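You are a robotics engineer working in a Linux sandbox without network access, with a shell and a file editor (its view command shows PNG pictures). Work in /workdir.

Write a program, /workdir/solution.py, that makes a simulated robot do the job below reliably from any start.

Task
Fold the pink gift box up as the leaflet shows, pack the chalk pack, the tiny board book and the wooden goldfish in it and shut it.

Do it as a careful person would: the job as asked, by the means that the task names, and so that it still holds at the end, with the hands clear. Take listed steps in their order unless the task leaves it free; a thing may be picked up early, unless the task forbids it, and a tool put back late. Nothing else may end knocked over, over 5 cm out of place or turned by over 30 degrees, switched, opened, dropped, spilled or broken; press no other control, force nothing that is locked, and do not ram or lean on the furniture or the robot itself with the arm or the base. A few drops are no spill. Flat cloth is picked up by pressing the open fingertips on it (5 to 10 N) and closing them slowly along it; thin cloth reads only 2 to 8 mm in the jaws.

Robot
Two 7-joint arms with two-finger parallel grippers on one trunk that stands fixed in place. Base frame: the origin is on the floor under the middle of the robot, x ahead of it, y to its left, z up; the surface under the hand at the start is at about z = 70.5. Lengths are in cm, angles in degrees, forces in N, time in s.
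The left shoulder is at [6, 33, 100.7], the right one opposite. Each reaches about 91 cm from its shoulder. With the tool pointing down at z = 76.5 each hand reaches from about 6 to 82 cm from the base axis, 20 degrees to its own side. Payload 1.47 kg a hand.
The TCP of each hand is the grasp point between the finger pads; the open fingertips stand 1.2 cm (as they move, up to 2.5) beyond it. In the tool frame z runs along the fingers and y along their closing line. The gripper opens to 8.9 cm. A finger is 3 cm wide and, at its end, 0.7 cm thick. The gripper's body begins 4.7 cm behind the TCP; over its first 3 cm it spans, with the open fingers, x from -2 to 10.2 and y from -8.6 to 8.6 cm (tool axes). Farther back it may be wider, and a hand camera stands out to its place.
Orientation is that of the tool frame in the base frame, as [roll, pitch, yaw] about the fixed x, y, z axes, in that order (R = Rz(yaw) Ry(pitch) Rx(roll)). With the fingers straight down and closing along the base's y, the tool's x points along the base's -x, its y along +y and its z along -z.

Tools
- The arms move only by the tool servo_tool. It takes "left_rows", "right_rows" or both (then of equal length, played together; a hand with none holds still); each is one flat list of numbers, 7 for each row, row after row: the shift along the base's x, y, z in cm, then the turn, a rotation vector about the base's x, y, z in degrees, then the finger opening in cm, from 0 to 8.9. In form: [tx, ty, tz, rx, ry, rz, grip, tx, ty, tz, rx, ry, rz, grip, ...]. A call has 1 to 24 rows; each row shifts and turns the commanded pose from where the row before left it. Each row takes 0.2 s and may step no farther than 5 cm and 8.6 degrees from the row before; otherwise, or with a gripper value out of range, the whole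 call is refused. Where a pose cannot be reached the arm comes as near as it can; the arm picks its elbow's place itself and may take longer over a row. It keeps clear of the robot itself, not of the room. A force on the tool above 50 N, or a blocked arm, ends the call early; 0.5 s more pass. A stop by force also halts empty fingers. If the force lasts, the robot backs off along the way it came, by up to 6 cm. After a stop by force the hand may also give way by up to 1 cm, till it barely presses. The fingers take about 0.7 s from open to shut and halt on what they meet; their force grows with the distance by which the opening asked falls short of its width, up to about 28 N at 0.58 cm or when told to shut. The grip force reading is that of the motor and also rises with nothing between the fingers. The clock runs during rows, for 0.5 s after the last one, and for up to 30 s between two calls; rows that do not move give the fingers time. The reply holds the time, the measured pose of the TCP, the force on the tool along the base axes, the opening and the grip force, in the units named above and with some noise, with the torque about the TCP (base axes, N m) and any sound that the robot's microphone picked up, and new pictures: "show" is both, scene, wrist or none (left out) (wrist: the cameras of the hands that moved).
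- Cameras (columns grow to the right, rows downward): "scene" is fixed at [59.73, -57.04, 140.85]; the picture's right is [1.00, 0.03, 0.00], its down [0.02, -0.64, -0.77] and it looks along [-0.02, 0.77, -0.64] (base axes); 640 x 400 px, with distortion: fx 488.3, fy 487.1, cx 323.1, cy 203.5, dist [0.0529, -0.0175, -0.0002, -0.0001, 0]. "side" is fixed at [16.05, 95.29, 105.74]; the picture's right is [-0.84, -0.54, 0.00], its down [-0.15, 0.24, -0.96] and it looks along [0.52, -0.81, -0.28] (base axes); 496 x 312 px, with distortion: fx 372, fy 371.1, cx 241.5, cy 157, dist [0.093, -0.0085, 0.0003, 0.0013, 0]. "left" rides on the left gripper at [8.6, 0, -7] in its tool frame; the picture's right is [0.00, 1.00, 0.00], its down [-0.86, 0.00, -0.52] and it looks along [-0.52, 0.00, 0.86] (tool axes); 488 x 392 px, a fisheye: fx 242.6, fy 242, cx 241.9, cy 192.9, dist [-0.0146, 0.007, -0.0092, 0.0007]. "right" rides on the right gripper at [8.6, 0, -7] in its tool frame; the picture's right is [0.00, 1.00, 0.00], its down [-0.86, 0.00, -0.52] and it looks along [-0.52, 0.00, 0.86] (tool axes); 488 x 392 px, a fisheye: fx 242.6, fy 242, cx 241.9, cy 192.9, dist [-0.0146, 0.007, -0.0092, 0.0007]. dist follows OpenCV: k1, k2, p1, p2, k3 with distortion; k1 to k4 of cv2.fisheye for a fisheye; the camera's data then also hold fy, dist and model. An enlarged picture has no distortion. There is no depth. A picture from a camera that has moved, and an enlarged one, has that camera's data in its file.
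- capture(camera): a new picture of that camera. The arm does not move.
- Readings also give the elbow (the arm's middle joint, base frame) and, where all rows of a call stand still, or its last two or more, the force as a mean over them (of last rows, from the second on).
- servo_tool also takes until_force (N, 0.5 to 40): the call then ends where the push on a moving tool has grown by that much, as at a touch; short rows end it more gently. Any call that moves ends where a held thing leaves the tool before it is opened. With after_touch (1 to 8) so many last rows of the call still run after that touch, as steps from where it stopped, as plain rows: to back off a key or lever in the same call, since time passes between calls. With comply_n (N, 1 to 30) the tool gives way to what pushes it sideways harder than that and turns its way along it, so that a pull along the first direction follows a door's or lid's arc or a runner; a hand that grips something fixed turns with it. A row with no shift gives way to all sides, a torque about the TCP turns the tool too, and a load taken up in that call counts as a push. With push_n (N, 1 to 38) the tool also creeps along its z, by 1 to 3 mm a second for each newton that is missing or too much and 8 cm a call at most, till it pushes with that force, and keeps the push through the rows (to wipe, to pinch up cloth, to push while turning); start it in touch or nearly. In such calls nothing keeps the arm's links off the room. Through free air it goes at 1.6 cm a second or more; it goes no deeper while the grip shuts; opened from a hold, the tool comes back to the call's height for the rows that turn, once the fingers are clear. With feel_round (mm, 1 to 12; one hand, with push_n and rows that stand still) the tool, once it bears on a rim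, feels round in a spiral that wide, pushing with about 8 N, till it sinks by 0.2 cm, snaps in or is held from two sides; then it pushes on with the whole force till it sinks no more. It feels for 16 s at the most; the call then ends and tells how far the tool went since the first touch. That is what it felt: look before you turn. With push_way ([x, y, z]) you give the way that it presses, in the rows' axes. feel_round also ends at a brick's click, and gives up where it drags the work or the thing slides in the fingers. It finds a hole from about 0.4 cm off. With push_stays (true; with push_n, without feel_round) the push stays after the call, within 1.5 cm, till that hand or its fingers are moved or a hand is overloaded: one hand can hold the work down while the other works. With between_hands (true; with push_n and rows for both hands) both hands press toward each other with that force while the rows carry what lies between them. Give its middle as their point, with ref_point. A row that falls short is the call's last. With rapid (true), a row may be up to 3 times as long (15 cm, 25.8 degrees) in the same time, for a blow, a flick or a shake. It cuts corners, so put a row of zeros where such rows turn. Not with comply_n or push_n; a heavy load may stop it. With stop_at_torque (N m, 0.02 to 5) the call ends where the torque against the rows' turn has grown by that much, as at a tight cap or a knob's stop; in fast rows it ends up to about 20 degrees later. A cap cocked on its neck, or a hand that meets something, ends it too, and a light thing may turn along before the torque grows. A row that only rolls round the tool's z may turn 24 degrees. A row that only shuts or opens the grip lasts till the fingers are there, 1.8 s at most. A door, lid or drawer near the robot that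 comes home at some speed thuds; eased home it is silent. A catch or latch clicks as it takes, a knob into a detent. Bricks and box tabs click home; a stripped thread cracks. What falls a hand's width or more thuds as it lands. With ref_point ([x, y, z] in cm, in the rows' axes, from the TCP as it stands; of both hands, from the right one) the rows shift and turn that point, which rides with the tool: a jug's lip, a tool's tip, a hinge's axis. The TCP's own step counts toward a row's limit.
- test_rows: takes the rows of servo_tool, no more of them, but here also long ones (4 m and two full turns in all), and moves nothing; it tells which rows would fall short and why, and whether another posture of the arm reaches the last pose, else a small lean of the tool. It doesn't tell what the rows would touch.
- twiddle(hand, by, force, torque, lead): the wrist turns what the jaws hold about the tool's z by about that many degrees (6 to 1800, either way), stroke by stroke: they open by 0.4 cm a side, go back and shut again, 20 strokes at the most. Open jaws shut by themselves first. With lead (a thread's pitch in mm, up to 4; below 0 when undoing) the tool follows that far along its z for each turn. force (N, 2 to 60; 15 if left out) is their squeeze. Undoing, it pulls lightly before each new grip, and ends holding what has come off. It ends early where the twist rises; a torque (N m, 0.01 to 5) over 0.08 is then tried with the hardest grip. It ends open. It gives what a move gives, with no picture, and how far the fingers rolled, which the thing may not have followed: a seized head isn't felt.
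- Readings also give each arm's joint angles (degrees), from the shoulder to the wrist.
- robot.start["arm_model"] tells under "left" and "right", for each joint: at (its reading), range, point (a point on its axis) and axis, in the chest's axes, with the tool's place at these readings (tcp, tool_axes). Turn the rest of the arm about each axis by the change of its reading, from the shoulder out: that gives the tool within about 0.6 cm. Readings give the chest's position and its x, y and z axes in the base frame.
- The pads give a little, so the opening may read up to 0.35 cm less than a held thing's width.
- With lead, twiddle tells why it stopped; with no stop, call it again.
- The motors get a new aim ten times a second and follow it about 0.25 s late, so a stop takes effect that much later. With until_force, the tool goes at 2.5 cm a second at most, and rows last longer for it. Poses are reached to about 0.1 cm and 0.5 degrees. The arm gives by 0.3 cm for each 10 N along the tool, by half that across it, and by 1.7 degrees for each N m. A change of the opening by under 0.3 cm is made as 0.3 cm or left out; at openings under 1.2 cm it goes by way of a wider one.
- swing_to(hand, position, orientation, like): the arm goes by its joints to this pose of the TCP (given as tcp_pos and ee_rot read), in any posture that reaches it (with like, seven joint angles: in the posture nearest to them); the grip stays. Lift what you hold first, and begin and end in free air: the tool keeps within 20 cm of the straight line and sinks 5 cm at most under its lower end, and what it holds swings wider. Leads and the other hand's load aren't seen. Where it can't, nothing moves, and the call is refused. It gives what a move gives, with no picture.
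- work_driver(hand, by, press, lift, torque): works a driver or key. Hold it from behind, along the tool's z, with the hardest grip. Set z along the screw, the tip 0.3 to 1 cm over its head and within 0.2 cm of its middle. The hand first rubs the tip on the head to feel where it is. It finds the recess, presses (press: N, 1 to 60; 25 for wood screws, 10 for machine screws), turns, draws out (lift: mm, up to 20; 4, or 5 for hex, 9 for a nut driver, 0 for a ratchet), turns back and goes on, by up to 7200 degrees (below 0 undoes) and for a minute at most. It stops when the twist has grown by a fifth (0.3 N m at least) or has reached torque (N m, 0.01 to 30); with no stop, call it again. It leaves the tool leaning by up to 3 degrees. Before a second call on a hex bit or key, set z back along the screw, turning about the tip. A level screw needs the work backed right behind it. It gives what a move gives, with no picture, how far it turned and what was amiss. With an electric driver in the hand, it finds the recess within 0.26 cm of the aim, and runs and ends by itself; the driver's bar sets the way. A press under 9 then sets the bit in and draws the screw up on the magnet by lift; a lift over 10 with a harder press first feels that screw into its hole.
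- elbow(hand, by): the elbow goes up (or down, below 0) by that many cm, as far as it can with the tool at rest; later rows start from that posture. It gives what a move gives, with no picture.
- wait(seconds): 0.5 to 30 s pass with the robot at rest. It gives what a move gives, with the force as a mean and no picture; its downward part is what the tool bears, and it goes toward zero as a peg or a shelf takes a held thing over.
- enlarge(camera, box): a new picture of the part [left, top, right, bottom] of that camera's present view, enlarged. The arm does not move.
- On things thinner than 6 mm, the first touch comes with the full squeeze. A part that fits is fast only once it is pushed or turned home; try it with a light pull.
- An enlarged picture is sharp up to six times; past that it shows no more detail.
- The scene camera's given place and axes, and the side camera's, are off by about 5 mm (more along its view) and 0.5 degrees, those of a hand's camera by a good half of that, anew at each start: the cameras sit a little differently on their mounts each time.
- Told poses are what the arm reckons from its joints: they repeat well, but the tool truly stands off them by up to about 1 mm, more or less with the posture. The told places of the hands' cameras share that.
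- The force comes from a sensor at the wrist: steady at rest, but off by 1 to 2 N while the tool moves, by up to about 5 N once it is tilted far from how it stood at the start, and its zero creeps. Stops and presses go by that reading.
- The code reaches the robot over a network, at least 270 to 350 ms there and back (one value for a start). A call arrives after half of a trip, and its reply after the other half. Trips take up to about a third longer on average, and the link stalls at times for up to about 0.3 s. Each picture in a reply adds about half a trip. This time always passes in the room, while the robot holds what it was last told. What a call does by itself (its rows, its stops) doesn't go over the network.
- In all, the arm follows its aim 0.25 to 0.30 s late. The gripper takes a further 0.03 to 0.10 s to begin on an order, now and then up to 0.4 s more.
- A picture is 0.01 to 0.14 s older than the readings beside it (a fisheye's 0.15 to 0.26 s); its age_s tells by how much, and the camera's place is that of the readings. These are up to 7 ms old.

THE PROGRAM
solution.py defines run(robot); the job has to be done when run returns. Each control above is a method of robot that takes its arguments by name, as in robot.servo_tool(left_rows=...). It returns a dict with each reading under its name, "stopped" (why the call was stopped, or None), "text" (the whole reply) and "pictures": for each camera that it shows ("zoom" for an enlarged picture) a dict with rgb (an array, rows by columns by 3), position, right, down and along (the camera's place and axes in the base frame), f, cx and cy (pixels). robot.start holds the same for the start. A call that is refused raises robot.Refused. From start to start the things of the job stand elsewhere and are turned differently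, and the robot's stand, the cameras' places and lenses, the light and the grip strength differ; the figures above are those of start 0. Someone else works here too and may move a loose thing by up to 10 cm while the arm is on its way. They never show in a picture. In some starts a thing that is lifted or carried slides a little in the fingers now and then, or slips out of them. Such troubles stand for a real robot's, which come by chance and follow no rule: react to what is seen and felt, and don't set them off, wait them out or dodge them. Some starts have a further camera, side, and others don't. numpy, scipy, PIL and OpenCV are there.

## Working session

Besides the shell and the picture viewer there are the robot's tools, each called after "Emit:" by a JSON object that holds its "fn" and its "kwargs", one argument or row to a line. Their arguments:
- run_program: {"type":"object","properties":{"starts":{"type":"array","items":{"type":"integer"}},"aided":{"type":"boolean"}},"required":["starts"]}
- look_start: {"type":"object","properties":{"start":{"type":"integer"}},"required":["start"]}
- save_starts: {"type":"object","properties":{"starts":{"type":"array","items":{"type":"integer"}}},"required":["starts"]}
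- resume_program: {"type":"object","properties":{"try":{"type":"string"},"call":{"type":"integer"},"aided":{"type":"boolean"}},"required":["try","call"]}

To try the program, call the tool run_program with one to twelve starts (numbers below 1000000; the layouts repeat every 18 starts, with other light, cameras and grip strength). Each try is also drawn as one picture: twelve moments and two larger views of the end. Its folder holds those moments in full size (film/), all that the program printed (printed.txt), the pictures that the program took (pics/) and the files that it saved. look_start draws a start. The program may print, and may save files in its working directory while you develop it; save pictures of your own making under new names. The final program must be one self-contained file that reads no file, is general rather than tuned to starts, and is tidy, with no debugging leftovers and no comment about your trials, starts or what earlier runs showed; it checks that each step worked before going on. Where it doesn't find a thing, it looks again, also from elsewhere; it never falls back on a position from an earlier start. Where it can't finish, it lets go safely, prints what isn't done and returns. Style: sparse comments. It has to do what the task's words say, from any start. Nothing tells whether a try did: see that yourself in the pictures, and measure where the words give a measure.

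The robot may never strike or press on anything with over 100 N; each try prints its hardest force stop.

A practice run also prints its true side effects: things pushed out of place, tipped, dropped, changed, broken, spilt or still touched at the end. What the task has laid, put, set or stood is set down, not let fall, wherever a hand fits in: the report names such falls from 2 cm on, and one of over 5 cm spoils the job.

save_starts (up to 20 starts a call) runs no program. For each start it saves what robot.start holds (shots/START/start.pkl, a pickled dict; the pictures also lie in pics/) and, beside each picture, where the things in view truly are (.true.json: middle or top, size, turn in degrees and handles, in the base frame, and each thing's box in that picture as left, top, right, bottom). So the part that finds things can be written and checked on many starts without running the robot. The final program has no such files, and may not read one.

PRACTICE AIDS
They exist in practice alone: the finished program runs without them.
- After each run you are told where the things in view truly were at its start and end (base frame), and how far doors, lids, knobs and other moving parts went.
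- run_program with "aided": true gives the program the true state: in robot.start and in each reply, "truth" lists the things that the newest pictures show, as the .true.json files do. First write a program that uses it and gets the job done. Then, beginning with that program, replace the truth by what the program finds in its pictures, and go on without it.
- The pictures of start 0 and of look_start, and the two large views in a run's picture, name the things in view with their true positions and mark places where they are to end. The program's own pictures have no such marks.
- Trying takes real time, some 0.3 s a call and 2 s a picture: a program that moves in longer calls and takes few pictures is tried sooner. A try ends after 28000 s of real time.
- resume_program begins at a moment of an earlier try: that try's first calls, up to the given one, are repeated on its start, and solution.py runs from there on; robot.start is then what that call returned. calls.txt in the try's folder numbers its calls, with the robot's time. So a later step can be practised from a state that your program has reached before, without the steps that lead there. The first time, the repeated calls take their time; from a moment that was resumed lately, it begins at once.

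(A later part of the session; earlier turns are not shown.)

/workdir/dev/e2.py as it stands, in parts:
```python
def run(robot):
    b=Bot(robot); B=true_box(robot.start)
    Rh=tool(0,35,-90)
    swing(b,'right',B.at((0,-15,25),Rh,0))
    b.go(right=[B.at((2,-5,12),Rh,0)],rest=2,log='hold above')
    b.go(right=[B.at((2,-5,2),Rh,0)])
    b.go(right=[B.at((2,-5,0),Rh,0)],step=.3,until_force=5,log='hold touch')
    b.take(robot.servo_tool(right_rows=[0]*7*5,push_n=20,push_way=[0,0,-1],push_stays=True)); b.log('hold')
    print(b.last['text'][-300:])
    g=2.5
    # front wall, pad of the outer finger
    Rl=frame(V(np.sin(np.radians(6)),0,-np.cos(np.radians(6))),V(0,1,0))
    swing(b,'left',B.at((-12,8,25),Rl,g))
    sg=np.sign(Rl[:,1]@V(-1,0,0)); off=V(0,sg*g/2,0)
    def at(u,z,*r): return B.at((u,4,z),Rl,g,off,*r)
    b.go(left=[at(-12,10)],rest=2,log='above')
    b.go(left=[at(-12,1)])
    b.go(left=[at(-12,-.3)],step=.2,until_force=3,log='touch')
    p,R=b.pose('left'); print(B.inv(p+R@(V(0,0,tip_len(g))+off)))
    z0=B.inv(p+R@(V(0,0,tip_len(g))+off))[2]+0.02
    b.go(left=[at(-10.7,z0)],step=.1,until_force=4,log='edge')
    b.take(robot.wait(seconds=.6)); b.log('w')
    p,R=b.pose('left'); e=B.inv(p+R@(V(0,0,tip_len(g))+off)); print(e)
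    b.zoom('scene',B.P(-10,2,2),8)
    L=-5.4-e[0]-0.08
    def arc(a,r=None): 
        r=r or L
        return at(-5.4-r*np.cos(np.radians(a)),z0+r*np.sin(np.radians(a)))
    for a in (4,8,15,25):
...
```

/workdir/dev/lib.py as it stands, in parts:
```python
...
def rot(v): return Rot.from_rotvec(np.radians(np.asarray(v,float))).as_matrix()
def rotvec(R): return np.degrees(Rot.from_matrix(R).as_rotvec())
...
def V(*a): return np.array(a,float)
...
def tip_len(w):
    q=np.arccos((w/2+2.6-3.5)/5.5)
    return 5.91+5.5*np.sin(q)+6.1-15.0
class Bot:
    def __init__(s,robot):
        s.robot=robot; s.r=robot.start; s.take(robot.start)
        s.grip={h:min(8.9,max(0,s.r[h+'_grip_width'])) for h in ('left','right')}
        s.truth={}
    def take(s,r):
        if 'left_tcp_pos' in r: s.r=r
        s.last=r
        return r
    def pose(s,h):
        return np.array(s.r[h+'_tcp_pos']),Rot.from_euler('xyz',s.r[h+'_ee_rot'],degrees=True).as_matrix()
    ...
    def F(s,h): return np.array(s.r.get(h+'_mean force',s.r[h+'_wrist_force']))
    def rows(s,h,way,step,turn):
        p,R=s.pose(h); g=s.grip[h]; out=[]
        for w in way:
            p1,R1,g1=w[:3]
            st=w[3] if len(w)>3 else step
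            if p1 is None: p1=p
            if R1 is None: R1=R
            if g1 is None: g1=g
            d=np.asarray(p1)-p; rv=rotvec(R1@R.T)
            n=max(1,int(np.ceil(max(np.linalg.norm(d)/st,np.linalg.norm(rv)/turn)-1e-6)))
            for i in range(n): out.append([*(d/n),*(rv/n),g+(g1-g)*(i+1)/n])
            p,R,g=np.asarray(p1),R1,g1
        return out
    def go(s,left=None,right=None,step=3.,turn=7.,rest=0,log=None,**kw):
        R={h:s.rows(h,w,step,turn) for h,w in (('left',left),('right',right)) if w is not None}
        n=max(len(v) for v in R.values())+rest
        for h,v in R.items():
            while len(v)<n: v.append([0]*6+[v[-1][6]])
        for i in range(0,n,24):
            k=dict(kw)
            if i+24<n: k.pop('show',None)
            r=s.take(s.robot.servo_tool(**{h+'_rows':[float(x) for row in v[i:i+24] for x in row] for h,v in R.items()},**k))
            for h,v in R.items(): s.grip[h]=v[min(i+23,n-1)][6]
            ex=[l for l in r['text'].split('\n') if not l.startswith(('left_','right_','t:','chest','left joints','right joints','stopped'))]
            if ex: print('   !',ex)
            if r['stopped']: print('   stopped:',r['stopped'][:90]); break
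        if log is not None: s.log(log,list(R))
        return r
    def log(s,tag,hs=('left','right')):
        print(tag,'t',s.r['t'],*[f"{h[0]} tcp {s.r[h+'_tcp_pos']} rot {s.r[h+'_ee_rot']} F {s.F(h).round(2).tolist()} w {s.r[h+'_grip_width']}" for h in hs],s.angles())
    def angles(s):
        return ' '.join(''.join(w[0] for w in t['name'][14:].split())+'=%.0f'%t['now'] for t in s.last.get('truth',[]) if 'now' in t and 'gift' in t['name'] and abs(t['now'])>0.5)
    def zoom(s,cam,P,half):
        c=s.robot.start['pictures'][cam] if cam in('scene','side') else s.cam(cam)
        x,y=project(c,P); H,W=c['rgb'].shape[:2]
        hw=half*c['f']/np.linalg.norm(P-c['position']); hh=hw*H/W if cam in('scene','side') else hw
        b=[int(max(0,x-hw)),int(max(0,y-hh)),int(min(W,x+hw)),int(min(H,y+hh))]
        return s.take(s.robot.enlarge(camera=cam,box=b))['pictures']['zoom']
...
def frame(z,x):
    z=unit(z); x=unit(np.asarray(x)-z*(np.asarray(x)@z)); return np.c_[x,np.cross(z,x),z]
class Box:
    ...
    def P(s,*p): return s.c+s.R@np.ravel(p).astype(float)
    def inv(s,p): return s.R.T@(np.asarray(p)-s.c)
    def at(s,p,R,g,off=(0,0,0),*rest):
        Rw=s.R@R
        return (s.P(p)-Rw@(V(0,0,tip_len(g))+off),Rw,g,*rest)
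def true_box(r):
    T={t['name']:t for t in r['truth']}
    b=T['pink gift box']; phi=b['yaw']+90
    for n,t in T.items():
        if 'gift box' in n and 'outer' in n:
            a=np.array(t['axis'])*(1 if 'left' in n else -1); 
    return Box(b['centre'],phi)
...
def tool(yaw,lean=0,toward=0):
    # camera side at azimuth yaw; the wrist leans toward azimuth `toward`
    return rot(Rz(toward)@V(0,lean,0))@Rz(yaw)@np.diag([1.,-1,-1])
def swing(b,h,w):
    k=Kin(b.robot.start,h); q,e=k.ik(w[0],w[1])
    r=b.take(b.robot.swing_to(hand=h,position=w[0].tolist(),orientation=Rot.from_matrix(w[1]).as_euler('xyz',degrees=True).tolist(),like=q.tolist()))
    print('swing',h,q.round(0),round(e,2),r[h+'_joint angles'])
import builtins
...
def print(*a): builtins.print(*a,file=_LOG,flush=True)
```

```bash
cd /workdir; python3 - <<'E'
s=open('/workdir/dev/lib.py').read()
s=s.replace("        s.truth={}\n","        s.cmd={h:s.pose(h) for h in ('left','right')}\n")
s=s.replace("p,R=s.pose(h); g=s.grip[h]; out=[]","p,R=s.cmd[h]; g=s.grip[h]; out=[]")
s=s.replace("            for h,v in R.items(): s.grip[h]=v[min(i+23,n-1)][6]\n","""            for h,v in R.items():
                s.grip[h]=v[min(i+23,n-1)][6]
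                p,Q=s.cmd[h]; way=[(p,Q)]
                for row in v[i:i+24]:
                    for f in range(20): p=p+np.array(row[:3])/20; Q=rot(np.array(row[3:6])/20)@Q; way.append((p,Q))
                if r['stopped']:
                    pm,Qm=s.pose(h); p,Q=min(way,key=lambda w:np.linalg.norm(w[0]-pm)+np.abs(w[1]-Qm).sum())
                s.cmd[h]=(p,Q)
""")
s=s.replace("tcp {s.r[h+'_tcp_pos']} rot {s.r[h+'_ee_rot']}","err {(s.pose(h)[0]-s.cmd[h][0]).round(2).tolist()} {rotvec(s.pose(h)[1]@s.cmd[h][1].T).round(1).tolist()}")
s=s.replace("    print('swing',h,","    b.cmd[h]=(w[0],w[1])\n    print('swing',h,")
open('/workdir/dev/lib.py','w').write(s)
s=open('/workdir/dev/e2.py').read()
s=s.replace("    print(b.last['text'][-300:])\n","    b.take(robot.wait(seconds=3)); b.take(robot.capture(camera='scene')); B=true_box(b.last); print(B.c,B.phi)\n")
s=s.replace("[2]+0.02","[2]+0.06").replace("np.radians(6)","np.radians(3)")
s=s.replace("    b.go(left=[at(-10.7,z0)],step=.1,until_force=4,log='edge')","    b.go(left=[at(-12,z0+.3),at(-11.6,z0+.3),at(-11.6,z0)],step=.1,rest=3,log='clear')\n    b.go(left=[at(-10.7,z0)],step=.05,until_force=5,log='edge')")
open('/workdir/dev/e2.py','w').write(s)
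E
cat dev/lib.py dev/e2.py > solution.py
```

```text
(no output)
```

Emit:
{"fn": "run_program", "kwargs": {
  "starts": [11],
  "aided": true
}}

```text
start 11: the program ran to its end; ended at 74 s after 30 calls; force stops 0; side effects: gift box is still touched; picture: runs/007_start11/film.png
truly, at the start (base frame, cm): pink gift box middle [59.7, 20.1, 70.6], turned -92.0 degrees; chalk pack middle [56.6, -21.5, 71.9], turned 86.0 degrees; pink gift box inside top [60.1, 20.1, 70.8], turned -92.0 degrees; tiny board book middle [61.0, -10.7, 71.9], turned 103.0 degrees; wooden goldfish middle [65.5, -21.7, 71.9], turned 99.0 degrees; pink gift box front wall middle [51.4, 20.3, 70.6], turned to 0.0 degrees (shut 90.0, open 0.0); pink gift box right front ear middle [51.2, 9.4, 70.6], turned to -0.0 degrees (shut 90.0, open 0.0); pink gift box left front ear middle [51.9, 31.2, 70.6], turned to -0.0 degrees (shut 90.0, open 0.0); pink gift box right outer wall middle [59.4, 8.3, 70.6], turned to -0.0 degrees (shut 90.0, open 0.0); wooden play tray middle [61.0, -15.2, 71.2], turned 91.0 degrees; pink gift box right wall top middle [59.3, 5.1, 70.6], turned to 0.0 degrees (shut 90.0, open 0.0); pink gift box right inner wall middle [59.2, 1.9, 70.6], turned to 0.0 degrees (shut 90.0, open 0.0); pink gift box left outer wall middle [60.0, 31.8, 70.6], turned to -0.0 degrees (shut 90.0, open 0.0); pink gift box back wall middle [68.0, 19.8, 70.6], turned to -0.0 degrees (shut 90.0, open 0.0); pink gift box left wall top middle [60.1, 35.1, 70.6], turned to 0.0 degrees (shut 90.0, open 0.0); pink gift box right back ear middle [67.6, 9.0, 70.6], turned to 0.0 degrees (shut 90.0, open 0.0)
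truly, at the end (base frame, cm): pink gift box middle [59.9, 20.3, 70.6], turned -91.0 degrees; chalk pack middle [56.6, -21.5, 71.9], turned 86.0 degrees; pink gift box inside top [60.3, 20.3, 70.8], turned -91.0 degrees; tiny board book middle [61.0, -10.7, 71.9], turned 103.0 degrees; wooden goldfish middle [65.5, -21.7, 71.9], turned 99.0 degrees; pink gift box right outer wall middle [59.7, 8.6, 70.7], turned to 0.0 degrees (shut 90.0, open 0.0); pink gift box right back ear middle [67.8, 9.3, 70.7], turned to 0.0 degrees (shut 90.0, open 0.0); pink gift box right wall top middle [59.6, 5.3, 70.7], turned to -0.0 degrees (shut 90.0, open 0.0); pink gift box back wall middle [68.3, 20.1, 70.6], turned to 0.0 degrees (shut 90.0, open 0.0); pink gift box right front ear middle [51.5, 9.6, 70.7], turned to 0.0 degrees (shut 90.0, open 0.0); pink gift box right inner wall middle [59.5, 2.1, 70.7], turned to -0.0 degrees (shut 90.0, open 0.0); pink gift box front wall middle [51.7, 20.5, 70.7], turned to 0.0 degrees (shut 90.0, open 0.0); pink gift box left outer wall middle [60.2, 32.1, 70.7], turned to 0.0 degrees (shut 90.0, open 0.0); pink gift box left front ear middle [52.1, 31.4, 70.7], turned to 0.0 degrees (shut 90.0, open 0.0); left birch drawer middle [63.1, 19.4, 59.1], slid to 0.0 (shut 0.0, open 30.4); pink gift box right lid wing middle [76.2, 10.1, 70.7], turned to 0.0 degrees (shut 90.0, open 0.0)
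truly, parts that move: pink gift box front wall turns from 90 (shut) to 0 (open) degrees: 0 at the start, 0 to 0 on the way, 0 at the end; pink gift box right front ear turns from 90 (shut) to 0 (open) degrees: -0 at the start, -0 to -0 on the way, 0 at the end; pink gift box left front ear turns from 90 (shut) to 0 (open) degrees: -0 at the start, -0 to -0 on the way, 0 at the end; pink gift box right outer wall turns from 90 (shut) to 0 (open) degrees: -0 at the start, -0 to -0 on the way, 0 at the end; pink gift box right wall top turns from 90 (shut) to 0 (open) degrees: 0 at the start, 0 to 0 on the way, -0 at the end; pink gift box right inner wall turns from 90 (shut) to 0 (open) degrees: 0 at the start, 0 to 0 on the way, -0 at the end; pink gift box left outer wall turns from 90 (shut) to 0 (open) degrees: -0 at the start, -0 to -0 on the way, 0 at the end; pink gift box back wall turns from 90 (shut) to 0 (open) degrees: -0 at the start, -0 to -0 on the way, 0 at the end
```

```bash
cd /workdir; cat $(ls -d runs/* | tail -1)/log.txt | cut -c1-330
```

```text
swing right [26. 23.  0. 94. 40. 52.  6.] 0.0 [25.4, 22.8, 0.9, 93.9, 39.3, 52.3, 6.5]
hold above t 6.1 r err [-0.03, -0.03, -0.08] [-0.1, 0.1, -0.2] F [0.19, -0.44, 0.0] w 0.0 
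   stopped: stopped in row 7 (right hand): the force on the tool changed by as much as was asked; the 
hold touch t 10.3 r err [0.09, 0.03, 0.0] [-0.1, 0.1, -0.2] F [0.1, -0.5, 0.8] w 0.0 
hold t 12.3 l err [-0.05, -0.02, 0.03] [0.0, 0.0, 0.0] F [-0.04, -0.1, 0.2] w 8.88 r err [0.22, 0.15, -0.16] [0.6, -0.5, 0.0] F [-4.11, -4.35, 14.98] w 0.0 
[59.9 20.3 70.5] -2.0
swing left [  6. -12.   0. 128.  -0.  61.  94.] 0.0 [7.8, -11.6, -1.7, 127.8, -0.8, 60.8, 94.6]
above t 25.1 l err [-0.09, 0.0, -0.0] [0.2, -0.2, 0.2] F [0.33, 0.0, -0.39] w 2.44 
   stopped: stopped in row 7 (left hand): the force on the tool changed by as much as was asked; the c
touch t 28.9 l err [-0.05, 0.04, -0.0] [-0.0, 0.0, 0.2] F [0.1, 0.1, 0.2] w 2.44 
[-12.05518308   4.03684106   0.16915231]
clear t 32.6 l err [-0.05, -0.0, 0.03] [-0.0, 0.0, 0.2] F [-0.01, 0.1, -0.12] w 2.44 
   stopped: stopped in row 17 (left hand): the force on the tool changed by as much as was asked; the 
edge t 36.8 l err [0.0, 0.09, 0.08] [0.0, 0.1, 0.2] F [-1.1, -0.3, 1.8] w 2.48 
w t 38.2 l err [-0.02, 0.09, 0.07] [-0.0, 0.0, 0.2] F [0.28, 0.33, 1.71] w 2.44 r err [0.27, 0.19, -0.16] [0.7, -0.6, 0.0] F [-4.55, -4.48, 19.82] w 0.0 
[-11.01616562   4.08313044   0.29915231]
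arc 4 t 40.6 l err [-0.01, 0.05, -0.02] [-0.0, 0.0, 0.2] F [0.0, 0.12, -0.16] w 2.44 
arc 8 t 42.7 l err [-0.01, 0.05, 0.0] [-0.0, 0.0, 0.2] F [0.2, 0.0, 0.2] w 2.44 
arc 15 t 45.1 l err [-0.02, 0.02, -0.01] [-0.0, 0.0, 0.2] F [0.09, 0.15, 0.01] w 2.44 
arc 25 t 47.8 l err [-0.03, 0.07, -0.0] [-0.0, 0.0, 0.2] F [-0.25, 0.03, -0.18] w 2.44 
arc 40 t 50.6 l err [-0.02, 0.11, 0.03] [-0.0, 0.0, 0.2] F [-0.04, -0.11, -0.1] w 2.44 
arc 55 t 52.9 l err [0.0, 0.1, -0.01] [-0.0, 0.0, 0.2] F [-0.23, -0.23, 0.13] w 2.44 
arc 70 t 55.1 l err [-0.09, 0.14, -0.02] [-0.0, 0.0, 0.2] F [-0.13, 0.0, 0.03] w 2.44 
arc 85 t 57.4 l err [-0.04, 0.11, 0.0] [-0.0, 0.0, 0.2] F [-0.16, -0.02, 0.21] w 2.44 
arc 100 t 59.6 l err [-0.06, 0.15, -0.01] [-0.0, 0.0, 0.2] F [-0.18, -0.13, -0.06] w 2.44 
free t 62.2 l err [-0.07, 0.13, -0.01] [-0.0, 0.0, 0.2] F [-0.02, 0.1, 0.16] w 2.44 
later t 73.2 l err [-0.08, 0.13, -0.02] [-0.0, 0.0, 0.2] F [0.0, -0.05, 0.05] w 2.44 r err [0.29, 0.22, -0.15] [0.7, -0.7, 0.0] F [-3.58, -3.77, 19.33] w 0.0 
```

```bash
cd /workdir; sed -i 's/np.radians(3)/np.radians(6)/g; s/    g=2.5/    g=4.0/; s/\[2\]+0.06/[2]+0.04/' dev/e2.py; cat dev/lib.py dev/e2.py > solution.py
```

```text
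(no output)
```

Emit:
{"fn": "run_program", "kwargs": {
  "starts": [11],
  "aided": true
}}

```text
start 11: the program ran to its end; ended at 75 s after 30 calls; force stops 0; side effects: gift box is still touched; picture: runs/008_start11/film.png
truly, at the start (base frame, cm): pink gift box middle [59.7, 20.1, 70.6], turned -92.0 degrees; chalk pack middle [56.6, -21.5, 71.9], turned 86.0 degrees; pink gift box inside top [60.1, 20.1, 70.8], turned -92.0 degrees; tiny board book middle [61.0, -10.7, 71.9], turned 103.0 degrees; wooden goldfish middle [65.5, -21.7, 71.9], turned 99.0 degrees; pink gift box front wall middle [51.4, 20.3, 70.6], turned to 0.0 degrees (shut 90.0, open 0.0); pink gift box right front ear middle [51.2, 9.4, 70.6], turned to -0.0 degrees (shut 90.0, open 0.0); pink gift box left front ear middle [51.9, 31.2, 70.6], turned to -0.0 degrees (shut 90.0, open 0.0); pink gift box right outer wall middle [59.4, 8.3, 70.6], turned to -0.0 degrees (shut 90.0, open 0.0); wooden play tray middle [61.0, -15.2, 71.2], turned 91.0 degrees; pink gift box right wall top middle [59.3, 5.1, 70.6], turned to 0.0 degrees (shut 90.0, open 0.0); pink gift box right inner wall middle [59.2, 1.9, 70.6], turned to 0.0 degrees (shut 90.0, open 0.0); pink gift box left outer wall middle [60.0, 31.8, 70.6], turned to -0.0 degrees (shut 90.0, open 0.0); pink gift box back wall middle [68.0, 19.8, 70.6], turned to -0.0 degrees (shut 90.0, open 0.0); pink gift box left wall top middle [60.1, 35.1, 70.6], turned to 0.0 degrees (shut 90.0, open 0.0); pink gift box right back ear middle [67.6, 9.0, 70.6], turned to 0.0 degrees (shut 90.0, open 0.0)
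truly, at the end (base frame, cm): pink gift box middle [60.1, 20.3, 70.6], turned -92.0 degrees; chalk pack middle [56.6, -21.5, 71.9], turned 86.0 degrees; pink gift box inside top [60.5, 20.3, 70.8], turned -92.0 degrees; tiny board book middle [61.0, -10.7, 71.9], turned 103.0 degrees; wooden goldfish middle [65.5, -21.7, 71.9], turned 99.0 degrees; pink gift box right outer wall middle [59.7, 8.6, 70.7], turned to 0.0 degrees (shut 90.0, open 0.0); pink gift box right back ear middle [67.9, 9.2, 70.7], turned to 0.0 degrees (shut 90.0, open 0.0); pink gift box right wall top middle [59.6, 5.3, 70.7], turned to -0.0 degrees (shut 90.0, open 0.0); pink gift box back wall middle [68.4, 20.1, 70.6], turned to 0.0 degrees (shut 90.0, open 0.0); pink gift box right front ear middle [51.6, 9.7, 70.7], turned to 0.0 degrees (shut 90.0, open 0.0); pink gift box right inner wall middle [59.5, 2.2, 70.7], turned to -0.0 degrees (shut 90.0, open 0.0); pink gift box front wall middle [51.8, 20.6, 70.7], turned to 0.2 degrees (shut 90.0, open 0.0); pink gift box left outer wall middle [60.4, 32.1, 70.7], turned to -0.0 degrees (shut 90.0, open 0.0); pink gift box left front ear middle [52.2, 31.4, 70.7], turned to 0.0 degrees (shut 90.0, open 0.0); left birch drawer middle [63.1, 19.4, 59.1], slid to 0.0 (shut 0.0, open 30.4); pink gift box right lid wing middle [76.3, 10.0, 70.7], turned to 0.0 degrees (shut 90.0, open 0.0)
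truly, parts that move: pink gift box front wall turns from 90 (shut) to 0 (open) degrees: 0 at the start, 0 to 0.2 on the way, 0.2 at the end; pink gift box right front ear turns from 90 (shut) to 0 (open) degrees: -0 at the start, -0 to -0 on the way, 0 at the end; pink gift box left front ear turns from 90 (shut) to 0 (open) degrees: -0 at the start, -0 to -0 on the way, 0 at the end; pink gift box right outer wall turns from 90 (shut) to 0 (open) degrees: -0 at the start, -0 to -0 on the way, 0 at the end; pink gift box right wall top turns from 90 (shut) to 0 (open) degrees: 0 at the start, 0 to 0 on the way, -0 at the end; pink gift box right inner wall turns from 90 (shut) to 0 (open) degrees: 0 at the start, 0 to 0 on the way, -0 at the end; pink gift box left outer wall turns from 90 (shut) to 0 (open) degrees: -0 at the start, -0 to -0 on the way, -0 at the end; pink gift box back wall turns from 90 (shut) to 0 (open) degrees: -0 at the start, -0 to -0 on the way, 0 at the end
```

```bash
cd /workdir; cat $(ls -d runs/* | tail -1)/log.txt | cut -c1-330 | tail -n +7
```

```text
swing left [  6. -14.   0. 131.  -1.  57.  94.] 0.0 [6.3, -13.8, -0.2, 131.1, -0.7, 56.8, 94.7]
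above t 25.0 l err [-0.05, -0.09, -0.02] [0.2, -0.2, -0.1] F [0.42, -0.03, -0.49] w 4.04 
   stopped: stopped in row 7 (left hand): the force on the tool changed by as much as was asked; the c
touch t 28.8 l err [-0.04, -0.01, -0.0] [0.1, -0.2, -0.1] F [0.2, 0.0, -0.2] w 4.04 
[-12.03483777   4.0003286    0.10915894]
clear t 32.5 l err [-0.07, -0.0, -0.01] [0.1, -0.2, -0.1] F [0.21, 0.19, 0.03] w 4.04 
   stopped: stopped in row 18 (left hand): the force on the tool changed by as much as was asked; the 
edge t 37.2 l err [0.0, 0.02, -0.06] [0.2, 0.2, -0.1] F [0.1, 0.1, -0.2] w 4.04 
w t 38.7 l err [0.0, 0.02, -0.06] [0.2, 0.2, -0.1] F [0.15, 0.11, -0.1] w 4.04 r err [0.33, 0.16, -0.15] [0.8, -0.5, 0.0] F [-3.99, -3.59, 19.38] w 0.0 
[-11.0432112    4.03011174   0.09130629]
arc 4 t 41.3 l err [0.06, 0.0, -0.04] [0.2, 0.2, -0.1] F [0.26, -0.03, -0.18] w 4.04 
arc 8 t 43.3 l err [0.01, 0.04, -0.11] [0.2, 0.2, -0.1] F [0.0, 0.3, -0.39] w 4.04 
arc 15 t 45.8 l err [0.06, 0.0, -0.04] [0.2, 0.2, -0.1] F [0.14, -0.07, -0.09] w 4.04 
arc 25 t 48.4 l err [0.06, 0.05, 0.0] [0.2, 0.2, -0.1] F [0.06, 0.16, -0.29] w 4.04 
arc 40 t 51.2 l err [0.08, 0.06, -0.03] [0.2, 0.2, -0.1] F [0.17, 0.06, -0.21] w 4.04 
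arc 55 t 53.5 l err [0.03, 0.1, -0.04] [0.2, 0.2, -0.1] F [-0.06, -0.07, -0.16] w 4.04 
arc 70 t 55.7 l err [0.08, 0.06, -0.0] [0.2, 0.2, -0.1] F [-0.14, 0.03, -0.24] w 4.04 
arc 85 t 58.0 l err [-0.0, 0.07, -0.03] [0.2, 0.2, -0.1] F [-0.14, -0.15, -0.03] w 4.04 
arc 100 t 60.2 l err [0.08, 0.08, -0.04] [0.2, 0.2, -0.1] F [0.09, 0.05, 0.06] w 4.04 
free t 62.8 l err [0.06, 0.1, -0.05] [0.2, 0.2, -0.1] F [-0.16, 0.1, 0.0] w 4.04 
later t 73.8 l err [0.06, 0.1, -0.05] [0.2, 0.2, -0.1] F [-0.07, 0.09, -0.15] w 4.04 r err [0.36, 0.19, -0.15] [0.8, -0.5, 0.0] F [-3.05, -3.04, 18.89] w 0.0 
```

```bash
cd /workdir; cat runs/008_start11/calls.txt | head -20 | tr '\n' ';'; cat > dev/e3.py <<'E'
def run(robot):
    b=Bot(robot); B=Box((60.1,20.3),-1.7); g=4.0; b.grip['left']=g; b.grip['right']=0
    b.c0=None
    Rl=frame(V(np.sin(np.radians(6)),0,-np.cos(np.radians(6))),V(0,1,0))
    sg=np.sign(Rl[:,1]@V(-1,0,0)); off=V(0,sg*g/2,0)
    def at(u,z,*r): return B.at((u,4,z),Rl,g,off,*r)
    def now():
        p,R=b.pose('left'); return B.inv(p+R@(V(0,0,tip_len(g))+off))
    e=now(); print(e); u,z0=e[0],e[2]+0.02
    for i in range(8):
        u+=0.05
        b.go(left=[at(u,z0)],step=.05,rest=3,log='push %.2f'%u)
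        if b.F('left')[0]<-4: break
    for i in range(1,13):
        z=z0+0.12*i
        b.go(left=[at(u+0.04*i,z)],step=.1,rest=3,log='up %.2f'%z,show='scene' if i%2==0 else 'none')
    for a in (25,40,55,70,85,100):
        r=5.4-a*0.008
        b.go(left=[at(-5.4-r*np.cos(np.radians(a)),r*np.sin(np.radians(a)))],step=.5,rest=3,log='arc %d'%a,show='scene')
    b.go(left=[at(-8,5),at(-8,9)],rest=3,log='free',show='scene')
    b.take(robot.wait(seconds=10)); b.take(robot.capture(camera='scene')); b.log('later')
E
cat dev/lib.py dev/e3.py > solution.py
```

```text
1 3.6 s swing_to;2 6.1 s servo_tool;3 7.9 s servo_tool;4 10.4 s servo_tool;5 12.3 s servo_tool;6 16.1 s wait;7 16.5 s capture;8 22.6 s swing_to;9 25.0 s servo_tool;10 26.5 s servo_tool;11 28.8 s servo_tool;12 32.5 s servo_tool;13 37.2 s servo_tool;14 38.7 s wait;15 39.0 s enlarge;16 41.3 s servo_tool;17 43.3 s servo_tool;18 45.8 s servo_tool;19 48.4 s servo_tool;20 49.0 s enlarge;
```

Emit:
{"fn": "resume_program", "kwargs": {
  "try": "008_start11",
  "call": 14,
  "aided": true
}}

```text
start 11: the program ran to its end; ended at 98 s after 26 calls; force stops 0; side effects: gift box is still touched; picture: runs/009_start11/film.png
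truly, at the start (base frame, cm): pink gift box middle [59.7, 20.1, 70.6], turned -92.0 degrees; chalk pack middle [56.6, -21.5, 71.9], turned 86.0 degrees; pink gift box inside top [60.1, 20.1, 70.8], turned -92.0 degrees; tiny board book middle [61.0, -10.7, 71.9], turned 103.0 degrees; wooden goldfish middle [65.5, -21.7, 71.9], turned 99.0 degrees; pink gift box front wall middle [51.4, 20.3, 70.6], turned to 0.0 degrees (shut 90.0, open 0.0); pink gift box right front ear middle [51.2, 9.4, 70.6], turned to -0.0 degrees (shut 90.0, open 0.0); pink gift box left front ear middle [51.9, 31.2, 70.6], turned to -0.0 degrees (shut 90.0, open 0.0); pink gift box right outer wall middle [59.4, 8.3, 70.6], turned to -0.0 degrees (shut 90.0, open 0.0); wooden play tray middle [61.0, -15.2, 71.2], turned 91.0 degrees; pink gift box right wall top middle [59.3, 5.1, 70.6], turned to 0.0 degrees (shut 90.0, open 0.0); pink gift box right inner wall middle [59.2, 1.9, 70.6], turned to 0.0 degrees (shut 90.0, open 0.0); pink gift box left outer wall middle [60.0, 31.8, 70.6], turned to -0.0 degrees (shut 90.0, open 0.0); pink gift box back wall middle [68.0, 19.8, 70.6], turned to -0.0 degrees (shut 90.0, open 0.0); pink gift box left wall top middle [60.1, 35.1, 70.6], turned to 0.0 degrees (shut 90.0, open 0.0); pink gift box right back ear middle [67.6, 9.0, 70.6], turned to 0.0 degrees (shut 90.0, open 0.0)
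truly, at the end (base frame, cm): pink gift box middle [60.2, 20.3, 70.6], turned -92.0 degrees; chalk pack middle [56.6, -21.5, 71.9], turned 86.0 degrees; pink gift box inside top [60.6, 20.3, 70.8], turned -92.0 degrees; tiny board book middle [61.0, -10.7, 71.9], turned 103.0 degrees; wooden goldfish middle [65.5, -21.7, 71.9], turned 99.0 degrees; pink gift box right outer wall middle [59.8, 8.6, 70.7], turned to 0.0 degrees (shut 90.0, open 0.0); pink gift box right back ear middle [68.0, 9.2, 70.7], turned to 0.0 degrees (shut 90.0, open 0.0); pink gift box right wall top middle [59.7, 5.4, 70.7], turned to -0.0 degrees (shut 90.0, open 0.0); pink gift box back wall middle [68.5, 20.1, 70.6], turned to 0.0 degrees (shut 90.0, open 0.0); pink gift box right front ear middle [51.6, 9.8, 70.7], turned to 0.0 degrees (shut 90.0, open 0.0); pink gift box right inner wall middle [59.6, 2.2, 70.7], turned to -0.0 degrees (shut 90.0, open 0.0); pink gift box front wall middle [51.9, 20.6, 70.7], turned to 1.0 degrees (shut 90.0, open 0.0); pink gift box left front ear middle [52.4, 31.5, 70.7], turned to 0.0 degrees (shut 90.0, open 0.0); left birch drawer middle [63.1, 19.4, 59.1], slid to 0.0 (shut 0.0, open 30.4); pink gift box right lid wing middle [76.3, 10.0, 70.7], turned to 0.0 degrees (shut 90.0, open 0.0); pink gift box left outer wall middle [60.6, 32.1, 70.7], turned to 0.0 degrees (shut 90.0, open 0.0)
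truly, parts that move: pink gift box front wall turns from 90 (shut) to 0 (open) degrees: 0 at the start, 0 to 1.5 on the way, 1 at the end; pink gift box right front ear turns from 90 (shut) to 0 (open) degrees: -0 at the start, -0 to -0 on the way, 0 at the end; pink gift box left front ear turns from 90 (shut) to 0 (open) degrees: -0 at the start, -0 to -0 on the way, 0 at the end; pink gift box right outer wall turns from 90 (shut) to 0 (open) degrees: -0 at the start, -0 to -0 on the way, 0 at the end; pink gift box right wall top turns from 90 (shut) to 0 (open) degrees: 0 at the start, 0 to 0 on the way, -0 at the end; pink gift box right inner wall turns from 90 (shut) to 0 (open) degrees: 0 at the start, 0 to 0 on the way, -0 at the end; pink gift box left outer wall turns from 90 (shut) to 0 (open) degrees: -0 at the start, -0 to -0 on the way, 0 at the end; pink gift box back wall turns from 90 (shut) to 0 (open) degrees: -0 at the start, -0 to -0 on the way, 0 at the end
```

```bash
cd /workdir; cat $(ls -d runs/* | tail -1)/log.txt | cut -c1-230
```

```text
[-11.2024724    4.10252963   0.11130629]
push -11.15 t 40.5 l err [-0.01, 0.04, -0.03] [-0.2, 0.1, 0.1] F [-1.84, 0.94, -0.34] w 4.08 
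push -11.10 t 42.2 l err [-0.05, 0.04, -0.03] [-0.2, 0.2, 0.1] F [-2.6, 1.64, -0.16] w 4.08 
push -11.05 t 43.9 l err [-0.1, 0.05, -0.03] [-0.2, 0.2, 0.1] F [-2.6, 1.63, -0.15] w 4.08 
push -11.00 t 45.6 l err [-0.13, 0.05, -0.05] [-0.2, 0.3, -0.0] F [-3.95, 1.29, 0.4] w 4.08 
push -10.95 t 47.2 l err [-0.16, 0.06, -0.05] [-0.2, 0.3, -0.0] F [-4.28, 1.33, 0.68] w 4.12 
up 0.25 t 49.1 l err [-0.18, 0.07, -0.13] [-0.2, 0.3, -0.0] F [-3.84, 1.4, -0.55] w 4.08 
up 0.37 t 51.0 l err [-0.19, 0.05, -0.13] [-0.1, 0.3, 0.1] F [-4.07, 2.21, -0.74] w 4.08 fw=2
up 0.49 t 53.1 l err [0.09, -0.03, -0.01] [-0.3, 0.0, 0.1] F [0.1, 0.02, 0.01] w 4.04 fw=1
up 0.61 t 55.0 l err [0.0, -0.05, -0.03] [-0.3, 0.0, 0.1] F [0.31, -0.1, 0.04] w 4.04 fw=1
up 0.73 t 57.0 l err [0.05, -0.01, -0.02] [-0.3, 0.0, 0.1] F [0.21, 0.07, -0.24] w 4.04 fw=1
up 0.85 t 58.9 l err [0.08, -0.0, -0.01] [-0.3, 0.0, 0.1] F [0.09, -0.03, -0.14] w 4.04 fw=1
up 0.97 t 61.0 l err [0.0, 0.01, 0.01] [-0.3, 0.0, 0.1] F [0.26, 0.05, -0.01] w 4.04 fw=1
up 1.09 t 62.8 l err [0.03, -0.01, -0.03] [-0.3, 0.0, 0.1] F [0.01, 0.17, -0.02] w 4.04 fw=1
up 1.21 t 64.9 l err [0.03, 0.02, -0.02] [-0.3, 0.0, 0.1] F [0.25, 0.15, -0.04] w 4.04 fw=1
up 1.33 t 66.8 l err [-0.02, 0.01, -0.01] [-0.3, 0.0, 0.1] F [0.06, 0.05, -0.24] w 4.04 fw=1
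up 1.45 t 68.9 l err [0.04, 0.03, 0.0] [-0.3, 0.0, 0.1] F [0.01, 0.05, -0.05] w 4.04 fw=1
up 1.57 t 70.8 l err [0.06, 0.04, 0.02] [-0.3, 0.0, 0.1] F [0.09, 0.04, -0.03] w 4.04 fw=1
arc 25 t 73.0 l err [0.06, -0.01, 0.01] [-0.3, 0.0, 0.1] F [0.08, -0.1, -0.16] w 4.04 fw=1
arc 40 t 75.2 l err [-0.01, -0.05, 0.01] [-0.3, 0.0, 0.1] F [0.11, -0.13, 0.08] w 4.04 fw=1
arc 55 t 77.5 l err [0.02, -0.01, 0.01] [-0.3, 0.0, 0.1] F [-0.01, 0.06, 0.05] w 4.04 fw=1
arc 70 t 79.7 l err [-0.0, 0.0, -0.02] [-0.3, 0.0, 0.1] F [0.17, -0.31, -0.11] w 4.04 fw=1
arc 85 t 82.0 l err [0.03, -0.02, -0.05] [-0.3, 0.0, 0.1] F [0.09, -0.07, -0.08] w 4.04 fw=1
arc 100 t 84.2 l err [0.04, -0.0, -0.01] [-0.3, 0.0, 0.1] F [0.06, -0.23, 0.05] w 4.04 fw=1
free t 86.7 l err [-0.01, -0.03, -0.03] [-0.2, -0.2, 0.1] F [-0.07, 0.06, 0.03] w 4.04 fw=1
later t 97.7 l err [-0.01, -0.03, -0.03] [-0.2, -0.2, 0.1] F [-0.01, 0.07, 0.03] w 4.04 r err [0.11, 0.03, 0.0] [0.1, -0.1, 0.0] F [-2.09, -2.35, 19.5] w 0.0 fw=1
```

```bash
cd /workdir; cat >> dev/lib.py <<'E'
def sind(a): return np.sin(np.radians(a))
def cosd(a): return np.cos(np.radians(a))
def look(b,cam='scene'):
    b.take(b.robot.capture(camera=cam)); return b.angles()
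def hold(b,B,h,p,R,g=0,N=20):
    p=V(*p,0.28)
    b.go(**{h:[B.at(p+V(0,0,10),R,g),B.at(p+V(0,0,1.6),R,g)]},rest=1)
    b.go(**{h:[B.at(p-V(0,0,.3),R,g)]},step=.3,until_force=4)
    b.take(b.robot.servo_tool(**{h+'_rows':([0]*6+[g])*8},push_n=N,push_way=[0,0,-1],push_stays=True)); b.log('hold',[h])
    b.cmd[h]=b.pose(h)
E
cat > dev/e4.py <<'E'
def lift(b,B,h,E,n,L,cam,g=5.,lean=4,over=0.2,slope=0.25,rise=1.5,step=.4):
    n=V(*n,0); E=V(*E,0); az=np.degrees(np.arctan2(n[1],n[0]))
    R=tool(az+cam*90,lean,az); off=V(0,np.sign(R[:,1]@n)*g/2,0)
    at=lambda d,z: B.at(E+n*d+V(0,0,z),R,g,off)
    def now():
        p,Q=b.pose(h); e=B.inv(p+Q@(V(0,0,tip_len(g))+off))-E; return e@n,e[2]
    b.go(**{h:[at(.7,12),at(.7,.8)]},rest=1)
    b.go(**{h:[at(.7,-.3)]},step=.15,until_force=2.5)
    z0=now()[1]+0.03; print('table',z0)
    b.go(**{h:[at(.7,z0+.1),at(.4,z0+.1),at(.4,z0)]},step=.2,rest=1)
    b.go(**{h:[at(-.4,z0)]},step=.05,until_force=2.5,log='edge')
    d,z=now(); print('edge',d,z)
    b.go(**{h:[at(d-over,z0),at(d-over-slope*rise,z0+rise)]},step=step,rest=3,log='lift',show='scene')
    return at
def run(robot):
    b=Bot(robot); B=true_box(robot.start)
    Rh=tool(0,45,-90)
    swing(b,'right',B.at((0,-15,25),Rh,0))
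    swing(b,'left',B.at((-12,8,25),tool(90),5))
    hold(b,B,'right',(3.5,2),Rh)
    look(b); B=true_box(b.last); print(B.c,B.phi)
    at=lift(b,B,'left',(-11.15,3),(-1,0),5.75,-1)
    L=5.75
    def arc(a,r): return at(r*cosd(a)-L-0.14*0,r*sind(a))
    a0=15
    for a in (30,60,90,105,120,135):
        r=lambda a: 5.3-a*0.005
        b.go(left=[arc(x,r(x)) for x in np.arange(a0,a+1,5)],step=.5,rest=3,log='arc %d'%a,show='scene')
        a0=max(15,a-40)
        b.go(left=[arc(x,r(x)) for x in np.arange(a,a0-1,-5)],step=.5,rest=3,log='   back %d'%a0,show='scene')
    b.go(left=[at(-4,9)],rest=3,log='free',show='scene')
    b.take(robot.wait(seconds=20)); print(look(b))
    b.zoom('scene',B.P(-4,2,3),14)
E
cat dev/lib.py dev/e4.py > solution.py
```

```text
(no output)
```

Emit:
{"fn": "run_program", "kwargs": {
  "starts": [11],
  "aided": true
}}

```text
start 11: the program ran to its end; ended at 96 s after 27 calls; force stops 0; side effects: gift box is still touched; picture: runs/010_start11/film.png
truly, at the start (base frame, cm): pink gift box middle [59.7, 20.1, 70.6], turned -92.0 degrees; chalk pack middle [56.6, -21.5, 71.9], turned 86.0 degrees; pink gift box inside top [60.1, 20.1, 70.8], turned -92.0 degrees; tiny board book middle [61.0, -10.7, 71.9], turned 103.0 degrees; wooden goldfish middle [65.5, -21.7, 71.9], turned 99.0 degrees; pink gift box front wall middle [51.4, 20.3, 70.6], turned to 0.0 degrees (shut 90.0, open 0.0); pink gift box right front ear middle [51.2, 9.4, 70.6], turned to -0.0 degrees (shut 90.0, open 0.0); pink gift box left front ear middle [51.9, 31.2, 70.6], turned to -0.0 degrees (shut 90.0, open 0.0); pink gift box right outer wall middle [59.4, 8.3, 70.6], turned to -0.0 degrees (shut 90.0, open 0.0); wooden play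 tray middle [61.0, -15.2, 71.2], turned 91.0 degrees; pink gift box right wall top middle [59.3, 5.1, 70.6], turned to 0.0 degrees (shut 90.0, open 0.0); pink gift box right inner wall middle [59.2, 1.9, 70.6], turned to 0.0 degrees (shut 90.0, open 0.0); pink gift box left outer wall middle [60.0, 31.8, 70.6], turned to -0.0 degrees (shut 90.0, open 0.0); pink gift box back wall middle [68.0, 19.8, 70.6], turned to -0.0 degrees (shut 90.0, open 0.0); pink gift box left wall top middle [60.1, 35.1, 70.6], turned to 0.0 degrees (shut 90.0, open 0.0); pink gift box right back ear middle [67.6, 9.0, 70.6], turned to 0.0 degrees (shut 90.0, open 0.0)
truly, at the end (base frame, cm): pink gift box middle [60.1, 20.4, 70.6], turned -92.0 degrees; chalk pack middle [56.6, -21.5, 71.9], turned 86.0 degrees; pink gift box inside top [60.5, 20.4, 70.8], turned -92.0 degrees; tiny board book middle [61.0, -10.7, 71.9], turned 103.0 degrees; wooden goldfish middle [65.5, -21.7, 71.9], turned 99.0 degrees; pink gift box back wall middle [68.4, 20.2, 70.6], turned to 0.0 degrees (shut 90.0, open 0.0); pink gift box left back ear middle [68.5, 31.0, 70.7], turned to 0.0 degrees (shut 90.0, open 0.0); pink gift box front wall middle [51.8, 20.6, 70.7], turned to 0.0 degrees (shut 90.0, open 0.0); pink gift box left outer wall middle [60.4, 32.1, 70.7], turned to 0.0 degrees (shut 90.0, open 0.0); pink gift box right back ear middle [67.9, 9.3, 70.7], turned to 0.0 degrees (shut 90.0, open 0.0); pink gift box right outer wall middle [59.8, 8.7, 70.7], turned to 0.0 degrees (shut 90.0, open 0.0); pink gift box lid middle [76.5, 19.9, 70.6], turned to -0.0 degrees (shut 90.0, open 0.0); left birch drawer middle [63.1, 19.4, 59.1], slid to 0.0 (shut 0.0, open 30.4); pink gift box left front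 ear middle [52.2, 31.5, 70.7], turned to 0.0 degrees (shut 90.0, open 0.0); pink gift box left wall top middle [60.5, 35.4, 70.7], turned to -0.0 degrees (shut 90.0, open 0.0); pink gift box right wall top middle [59.7, 5.4, 70.7], turned to -0.0 degrees (shut 90.0, open 0.0)
truly, parts that move: pink gift box front wall turns from 90 (shut) to 0 (open) degrees: 0 at the start, 0 to 0 on the way, 0 at the end; pink gift box right front ear turns from 90 (shut) to 0 (open) degrees: -0 at the start, -0 to -0 on the way, 0 at the end; pink gift box left front ear turns from 90 (shut) to 0 (open) degrees: -0 at the start, -0 to -0 on the way, 0 at the end; pink gift box right outer wall turns from 90 (shut) to 0 (open) degrees: -0 at the start, -0 to -0 on the way, 0 at the end; pink gift box right wall top turns from 90 (shut) to 0 (open) degrees: 0 at the start, 0 to 0 on the way, -0 at the end; pink gift box right inner wall turns from 90 (shut) to 0 (open) degrees: 0 at the start, 0 to 0 on the way, 0 at the end; pink gift box left outer wall turns from 90 (shut) to 0 (open) degrees: -0 at the start, -0 to -0 on the way, 0 at the end; pink gift box back wall turns from 90 (shut) to 0 (open) degrees: -0 at the start, -0 to -0 on the way, 0 at the end
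```

```bash
cd /workdir; cat $(ls -d runs/* | tail -1)/log.txt | cut -c1-230
```

```text
swing right [24. 22.  0. 99. 55. 51. -7.] 0.0 [24.1, 21.7, -0.3, 98.7, 54.4, 51.4, -6.6]
swing left [  6.  -9.   0. 125.   0.  64.  94.] 0.0 [9.9, -9.5, -3.6, 125.5, -0.6, 63.7, 94.6]
   stopped: stopped in row 7 (right hand): the force on the tool changed by as much as was asked; the 
hold t 17.4 r err [0.28, 0.19, -0.02] [0.9, -0.5, 0.1] F [-4.88, -5.0, 15.97] w 0.0 
[60.  20.3 70.5] -2.0
   stopped: stopped in row 7 (left hand): the force on the tool changed by as much as was asked; the c
table 0.12087751417874301
   stopped: stopped in row 4 (left hand): the force on the tool changed by as much as was asked; the c
edge t 26.6 l err [-0.0, -0.08, -0.0] [-0.0, -0.2, 0.1] F [0.1, -0.1, -0.3] w 4.96 
edge 0.31444956594126516 0.11087751417873903
lift t 29.1 l err [-0.06, -0.06, -0.03] [-0.0, -0.2, 0.1] F [0.08, -0.13, -0.24] w 4.96 
arc 30 t 31.8 l err [-0.08, -0.09, -0.01] [-0.0, -0.2, 0.1] F [0.02, -0.15, -0.02] w 4.96 
   back 15 t 34.2 l err [-0.08, -0.08, -0.02] [-0.0, -0.2, 0.1] F [0.13, -0.28, 0.13] w 4.96 
arc 60 t 37.9 l err [-0.08, -0.08, -0.01] [-0.0, -0.2, 0.1] F [-0.12, -0.01, -0.04] w 4.96 
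   back 20 t 41.4 l err [-0.06, -0.07, 0.0] [-0.0, -0.2, 0.1] F [0.28, -0.14, 0.0] w 4.96 
arc 90 t 46.0 l err [-0.05, -0.04, -0.01] [-0.0, -0.2, 0.1] F [0.21, -0.17, -0.15] w 4.96 
   back 50 t 49.5 l err [-0.11, -0.11, -0.03] [-0.0, -0.2, 0.1] F [0.27, 0.15, 0.07] w 4.96 
arc 105 t 53.5 l err [-0.09, -0.03, 0.03] [-0.0, -0.2, 0.1] F [-0.06, -0.08, 0.15] w 4.96 
   back 65 t 57.0 l err [-0.06, -0.07, 0.01] [-0.0, -0.2, 0.1] F [0.1, 0.08, -0.13] w 4.96 
arc 120 t 61.1 l err [-0.11, 0.02, -0.0] [-0.0, -0.2, 0.1] F [0.14, 0.07, -0.02] w 4.96 
   back 80 t 64.5 l err [-0.07, 0.01, 0.05] [-0.0, -0.2, 0.1] F [0.17, 0.05, 0.11] w 4.96 
arc 135 t 68.7 l err [-0.09, -0.0, 0.02] [-0.0, -0.2, 0.1] F [0.01, 0.1, 0.15] w 4.96 
   back 95 t 72.1 l err [-0.03, -0.04, 0.02] [-0.0, -0.2, 0.1] F [0.11, 0.01, 0.08] w 4.96 
free t 74.2 l err [-0.08, -0.03, 0.02] [-0.0, -0.2, 0.1] F [-0.06, -0.05, 0.29] w 4.96 
```

```bash
cd /workdir; python3 - <<'E'
s=open('/workdir/dev/lib.py').read()
i=s.index('def hold(')
s=s[:i]+'''def hold(b,B,h,p,R,g=0,N=14):
    p=V(*p,0.28)
    b.go(**{h:[B.at(p+V(0,0,10),R,g),B.at(p+V(0,0,1.6),R,g)]},rest=1)
    b.go(**{h:[B.at(p-V(0,0,.3),R,g)]},step=.3,until_force=4)
    for i in range(4):
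        F=b.F(h); d=(F-V(0,0,N))/V(50,50,40)
        if i and np.abs(F-V(0,0,N)).max()<1.5: break
        b.go(**{h:[(b.cmd[h][0]+d,None,None)]},step=.2,rest=3,log='hold')
'''
open('/workdir/dev/lib.py','w').write(s)
s=open('/workdir/dev/e4.py').read()
i=s.index("    z0=now()"); j=s.index("    return at")
s=s[:i]+'''    z0=now()[1]-0.03; print('table',z0)
    b.go(**{h:[at(.7,z0),at(-over,z0)]},step=.2,rest=3,log='edge')
    b.go(**{h:[at(-over-slope*rise,z0+rise)]},step=step,rest=3,log='lift',show='scene')
'''+s[j:]
s=s.replace("g=5.,lean=4,over=0.2","g=7.,lean=4,over=0.35")
s=s.replace("    L=5.75\n","    L=5.75\n    if 'fw' not in b.angles(): return\n")
s=s.replace("at=lambda d,z: B.at(E+n*d+V(0,0,z),R,g,off)","at=lambda d,z,w=g: B.at(E+n*d+V(0,0,z),R,w,off*w/g)")
s=s.replace("return at(r*cosd(a)-L-0.14*0,r*sind(a))","return at(r*cosd(a)-L,r*sind(a),max(2.5,7-(a-15)*.3))").replace("at(-4,9)","at(-4,9,2.5)")
open('/workdir/dev/e4.py','w').write(s)
E
cat dev/lib.py dev/e4.py > solution.py
```

```text
(no output)
```

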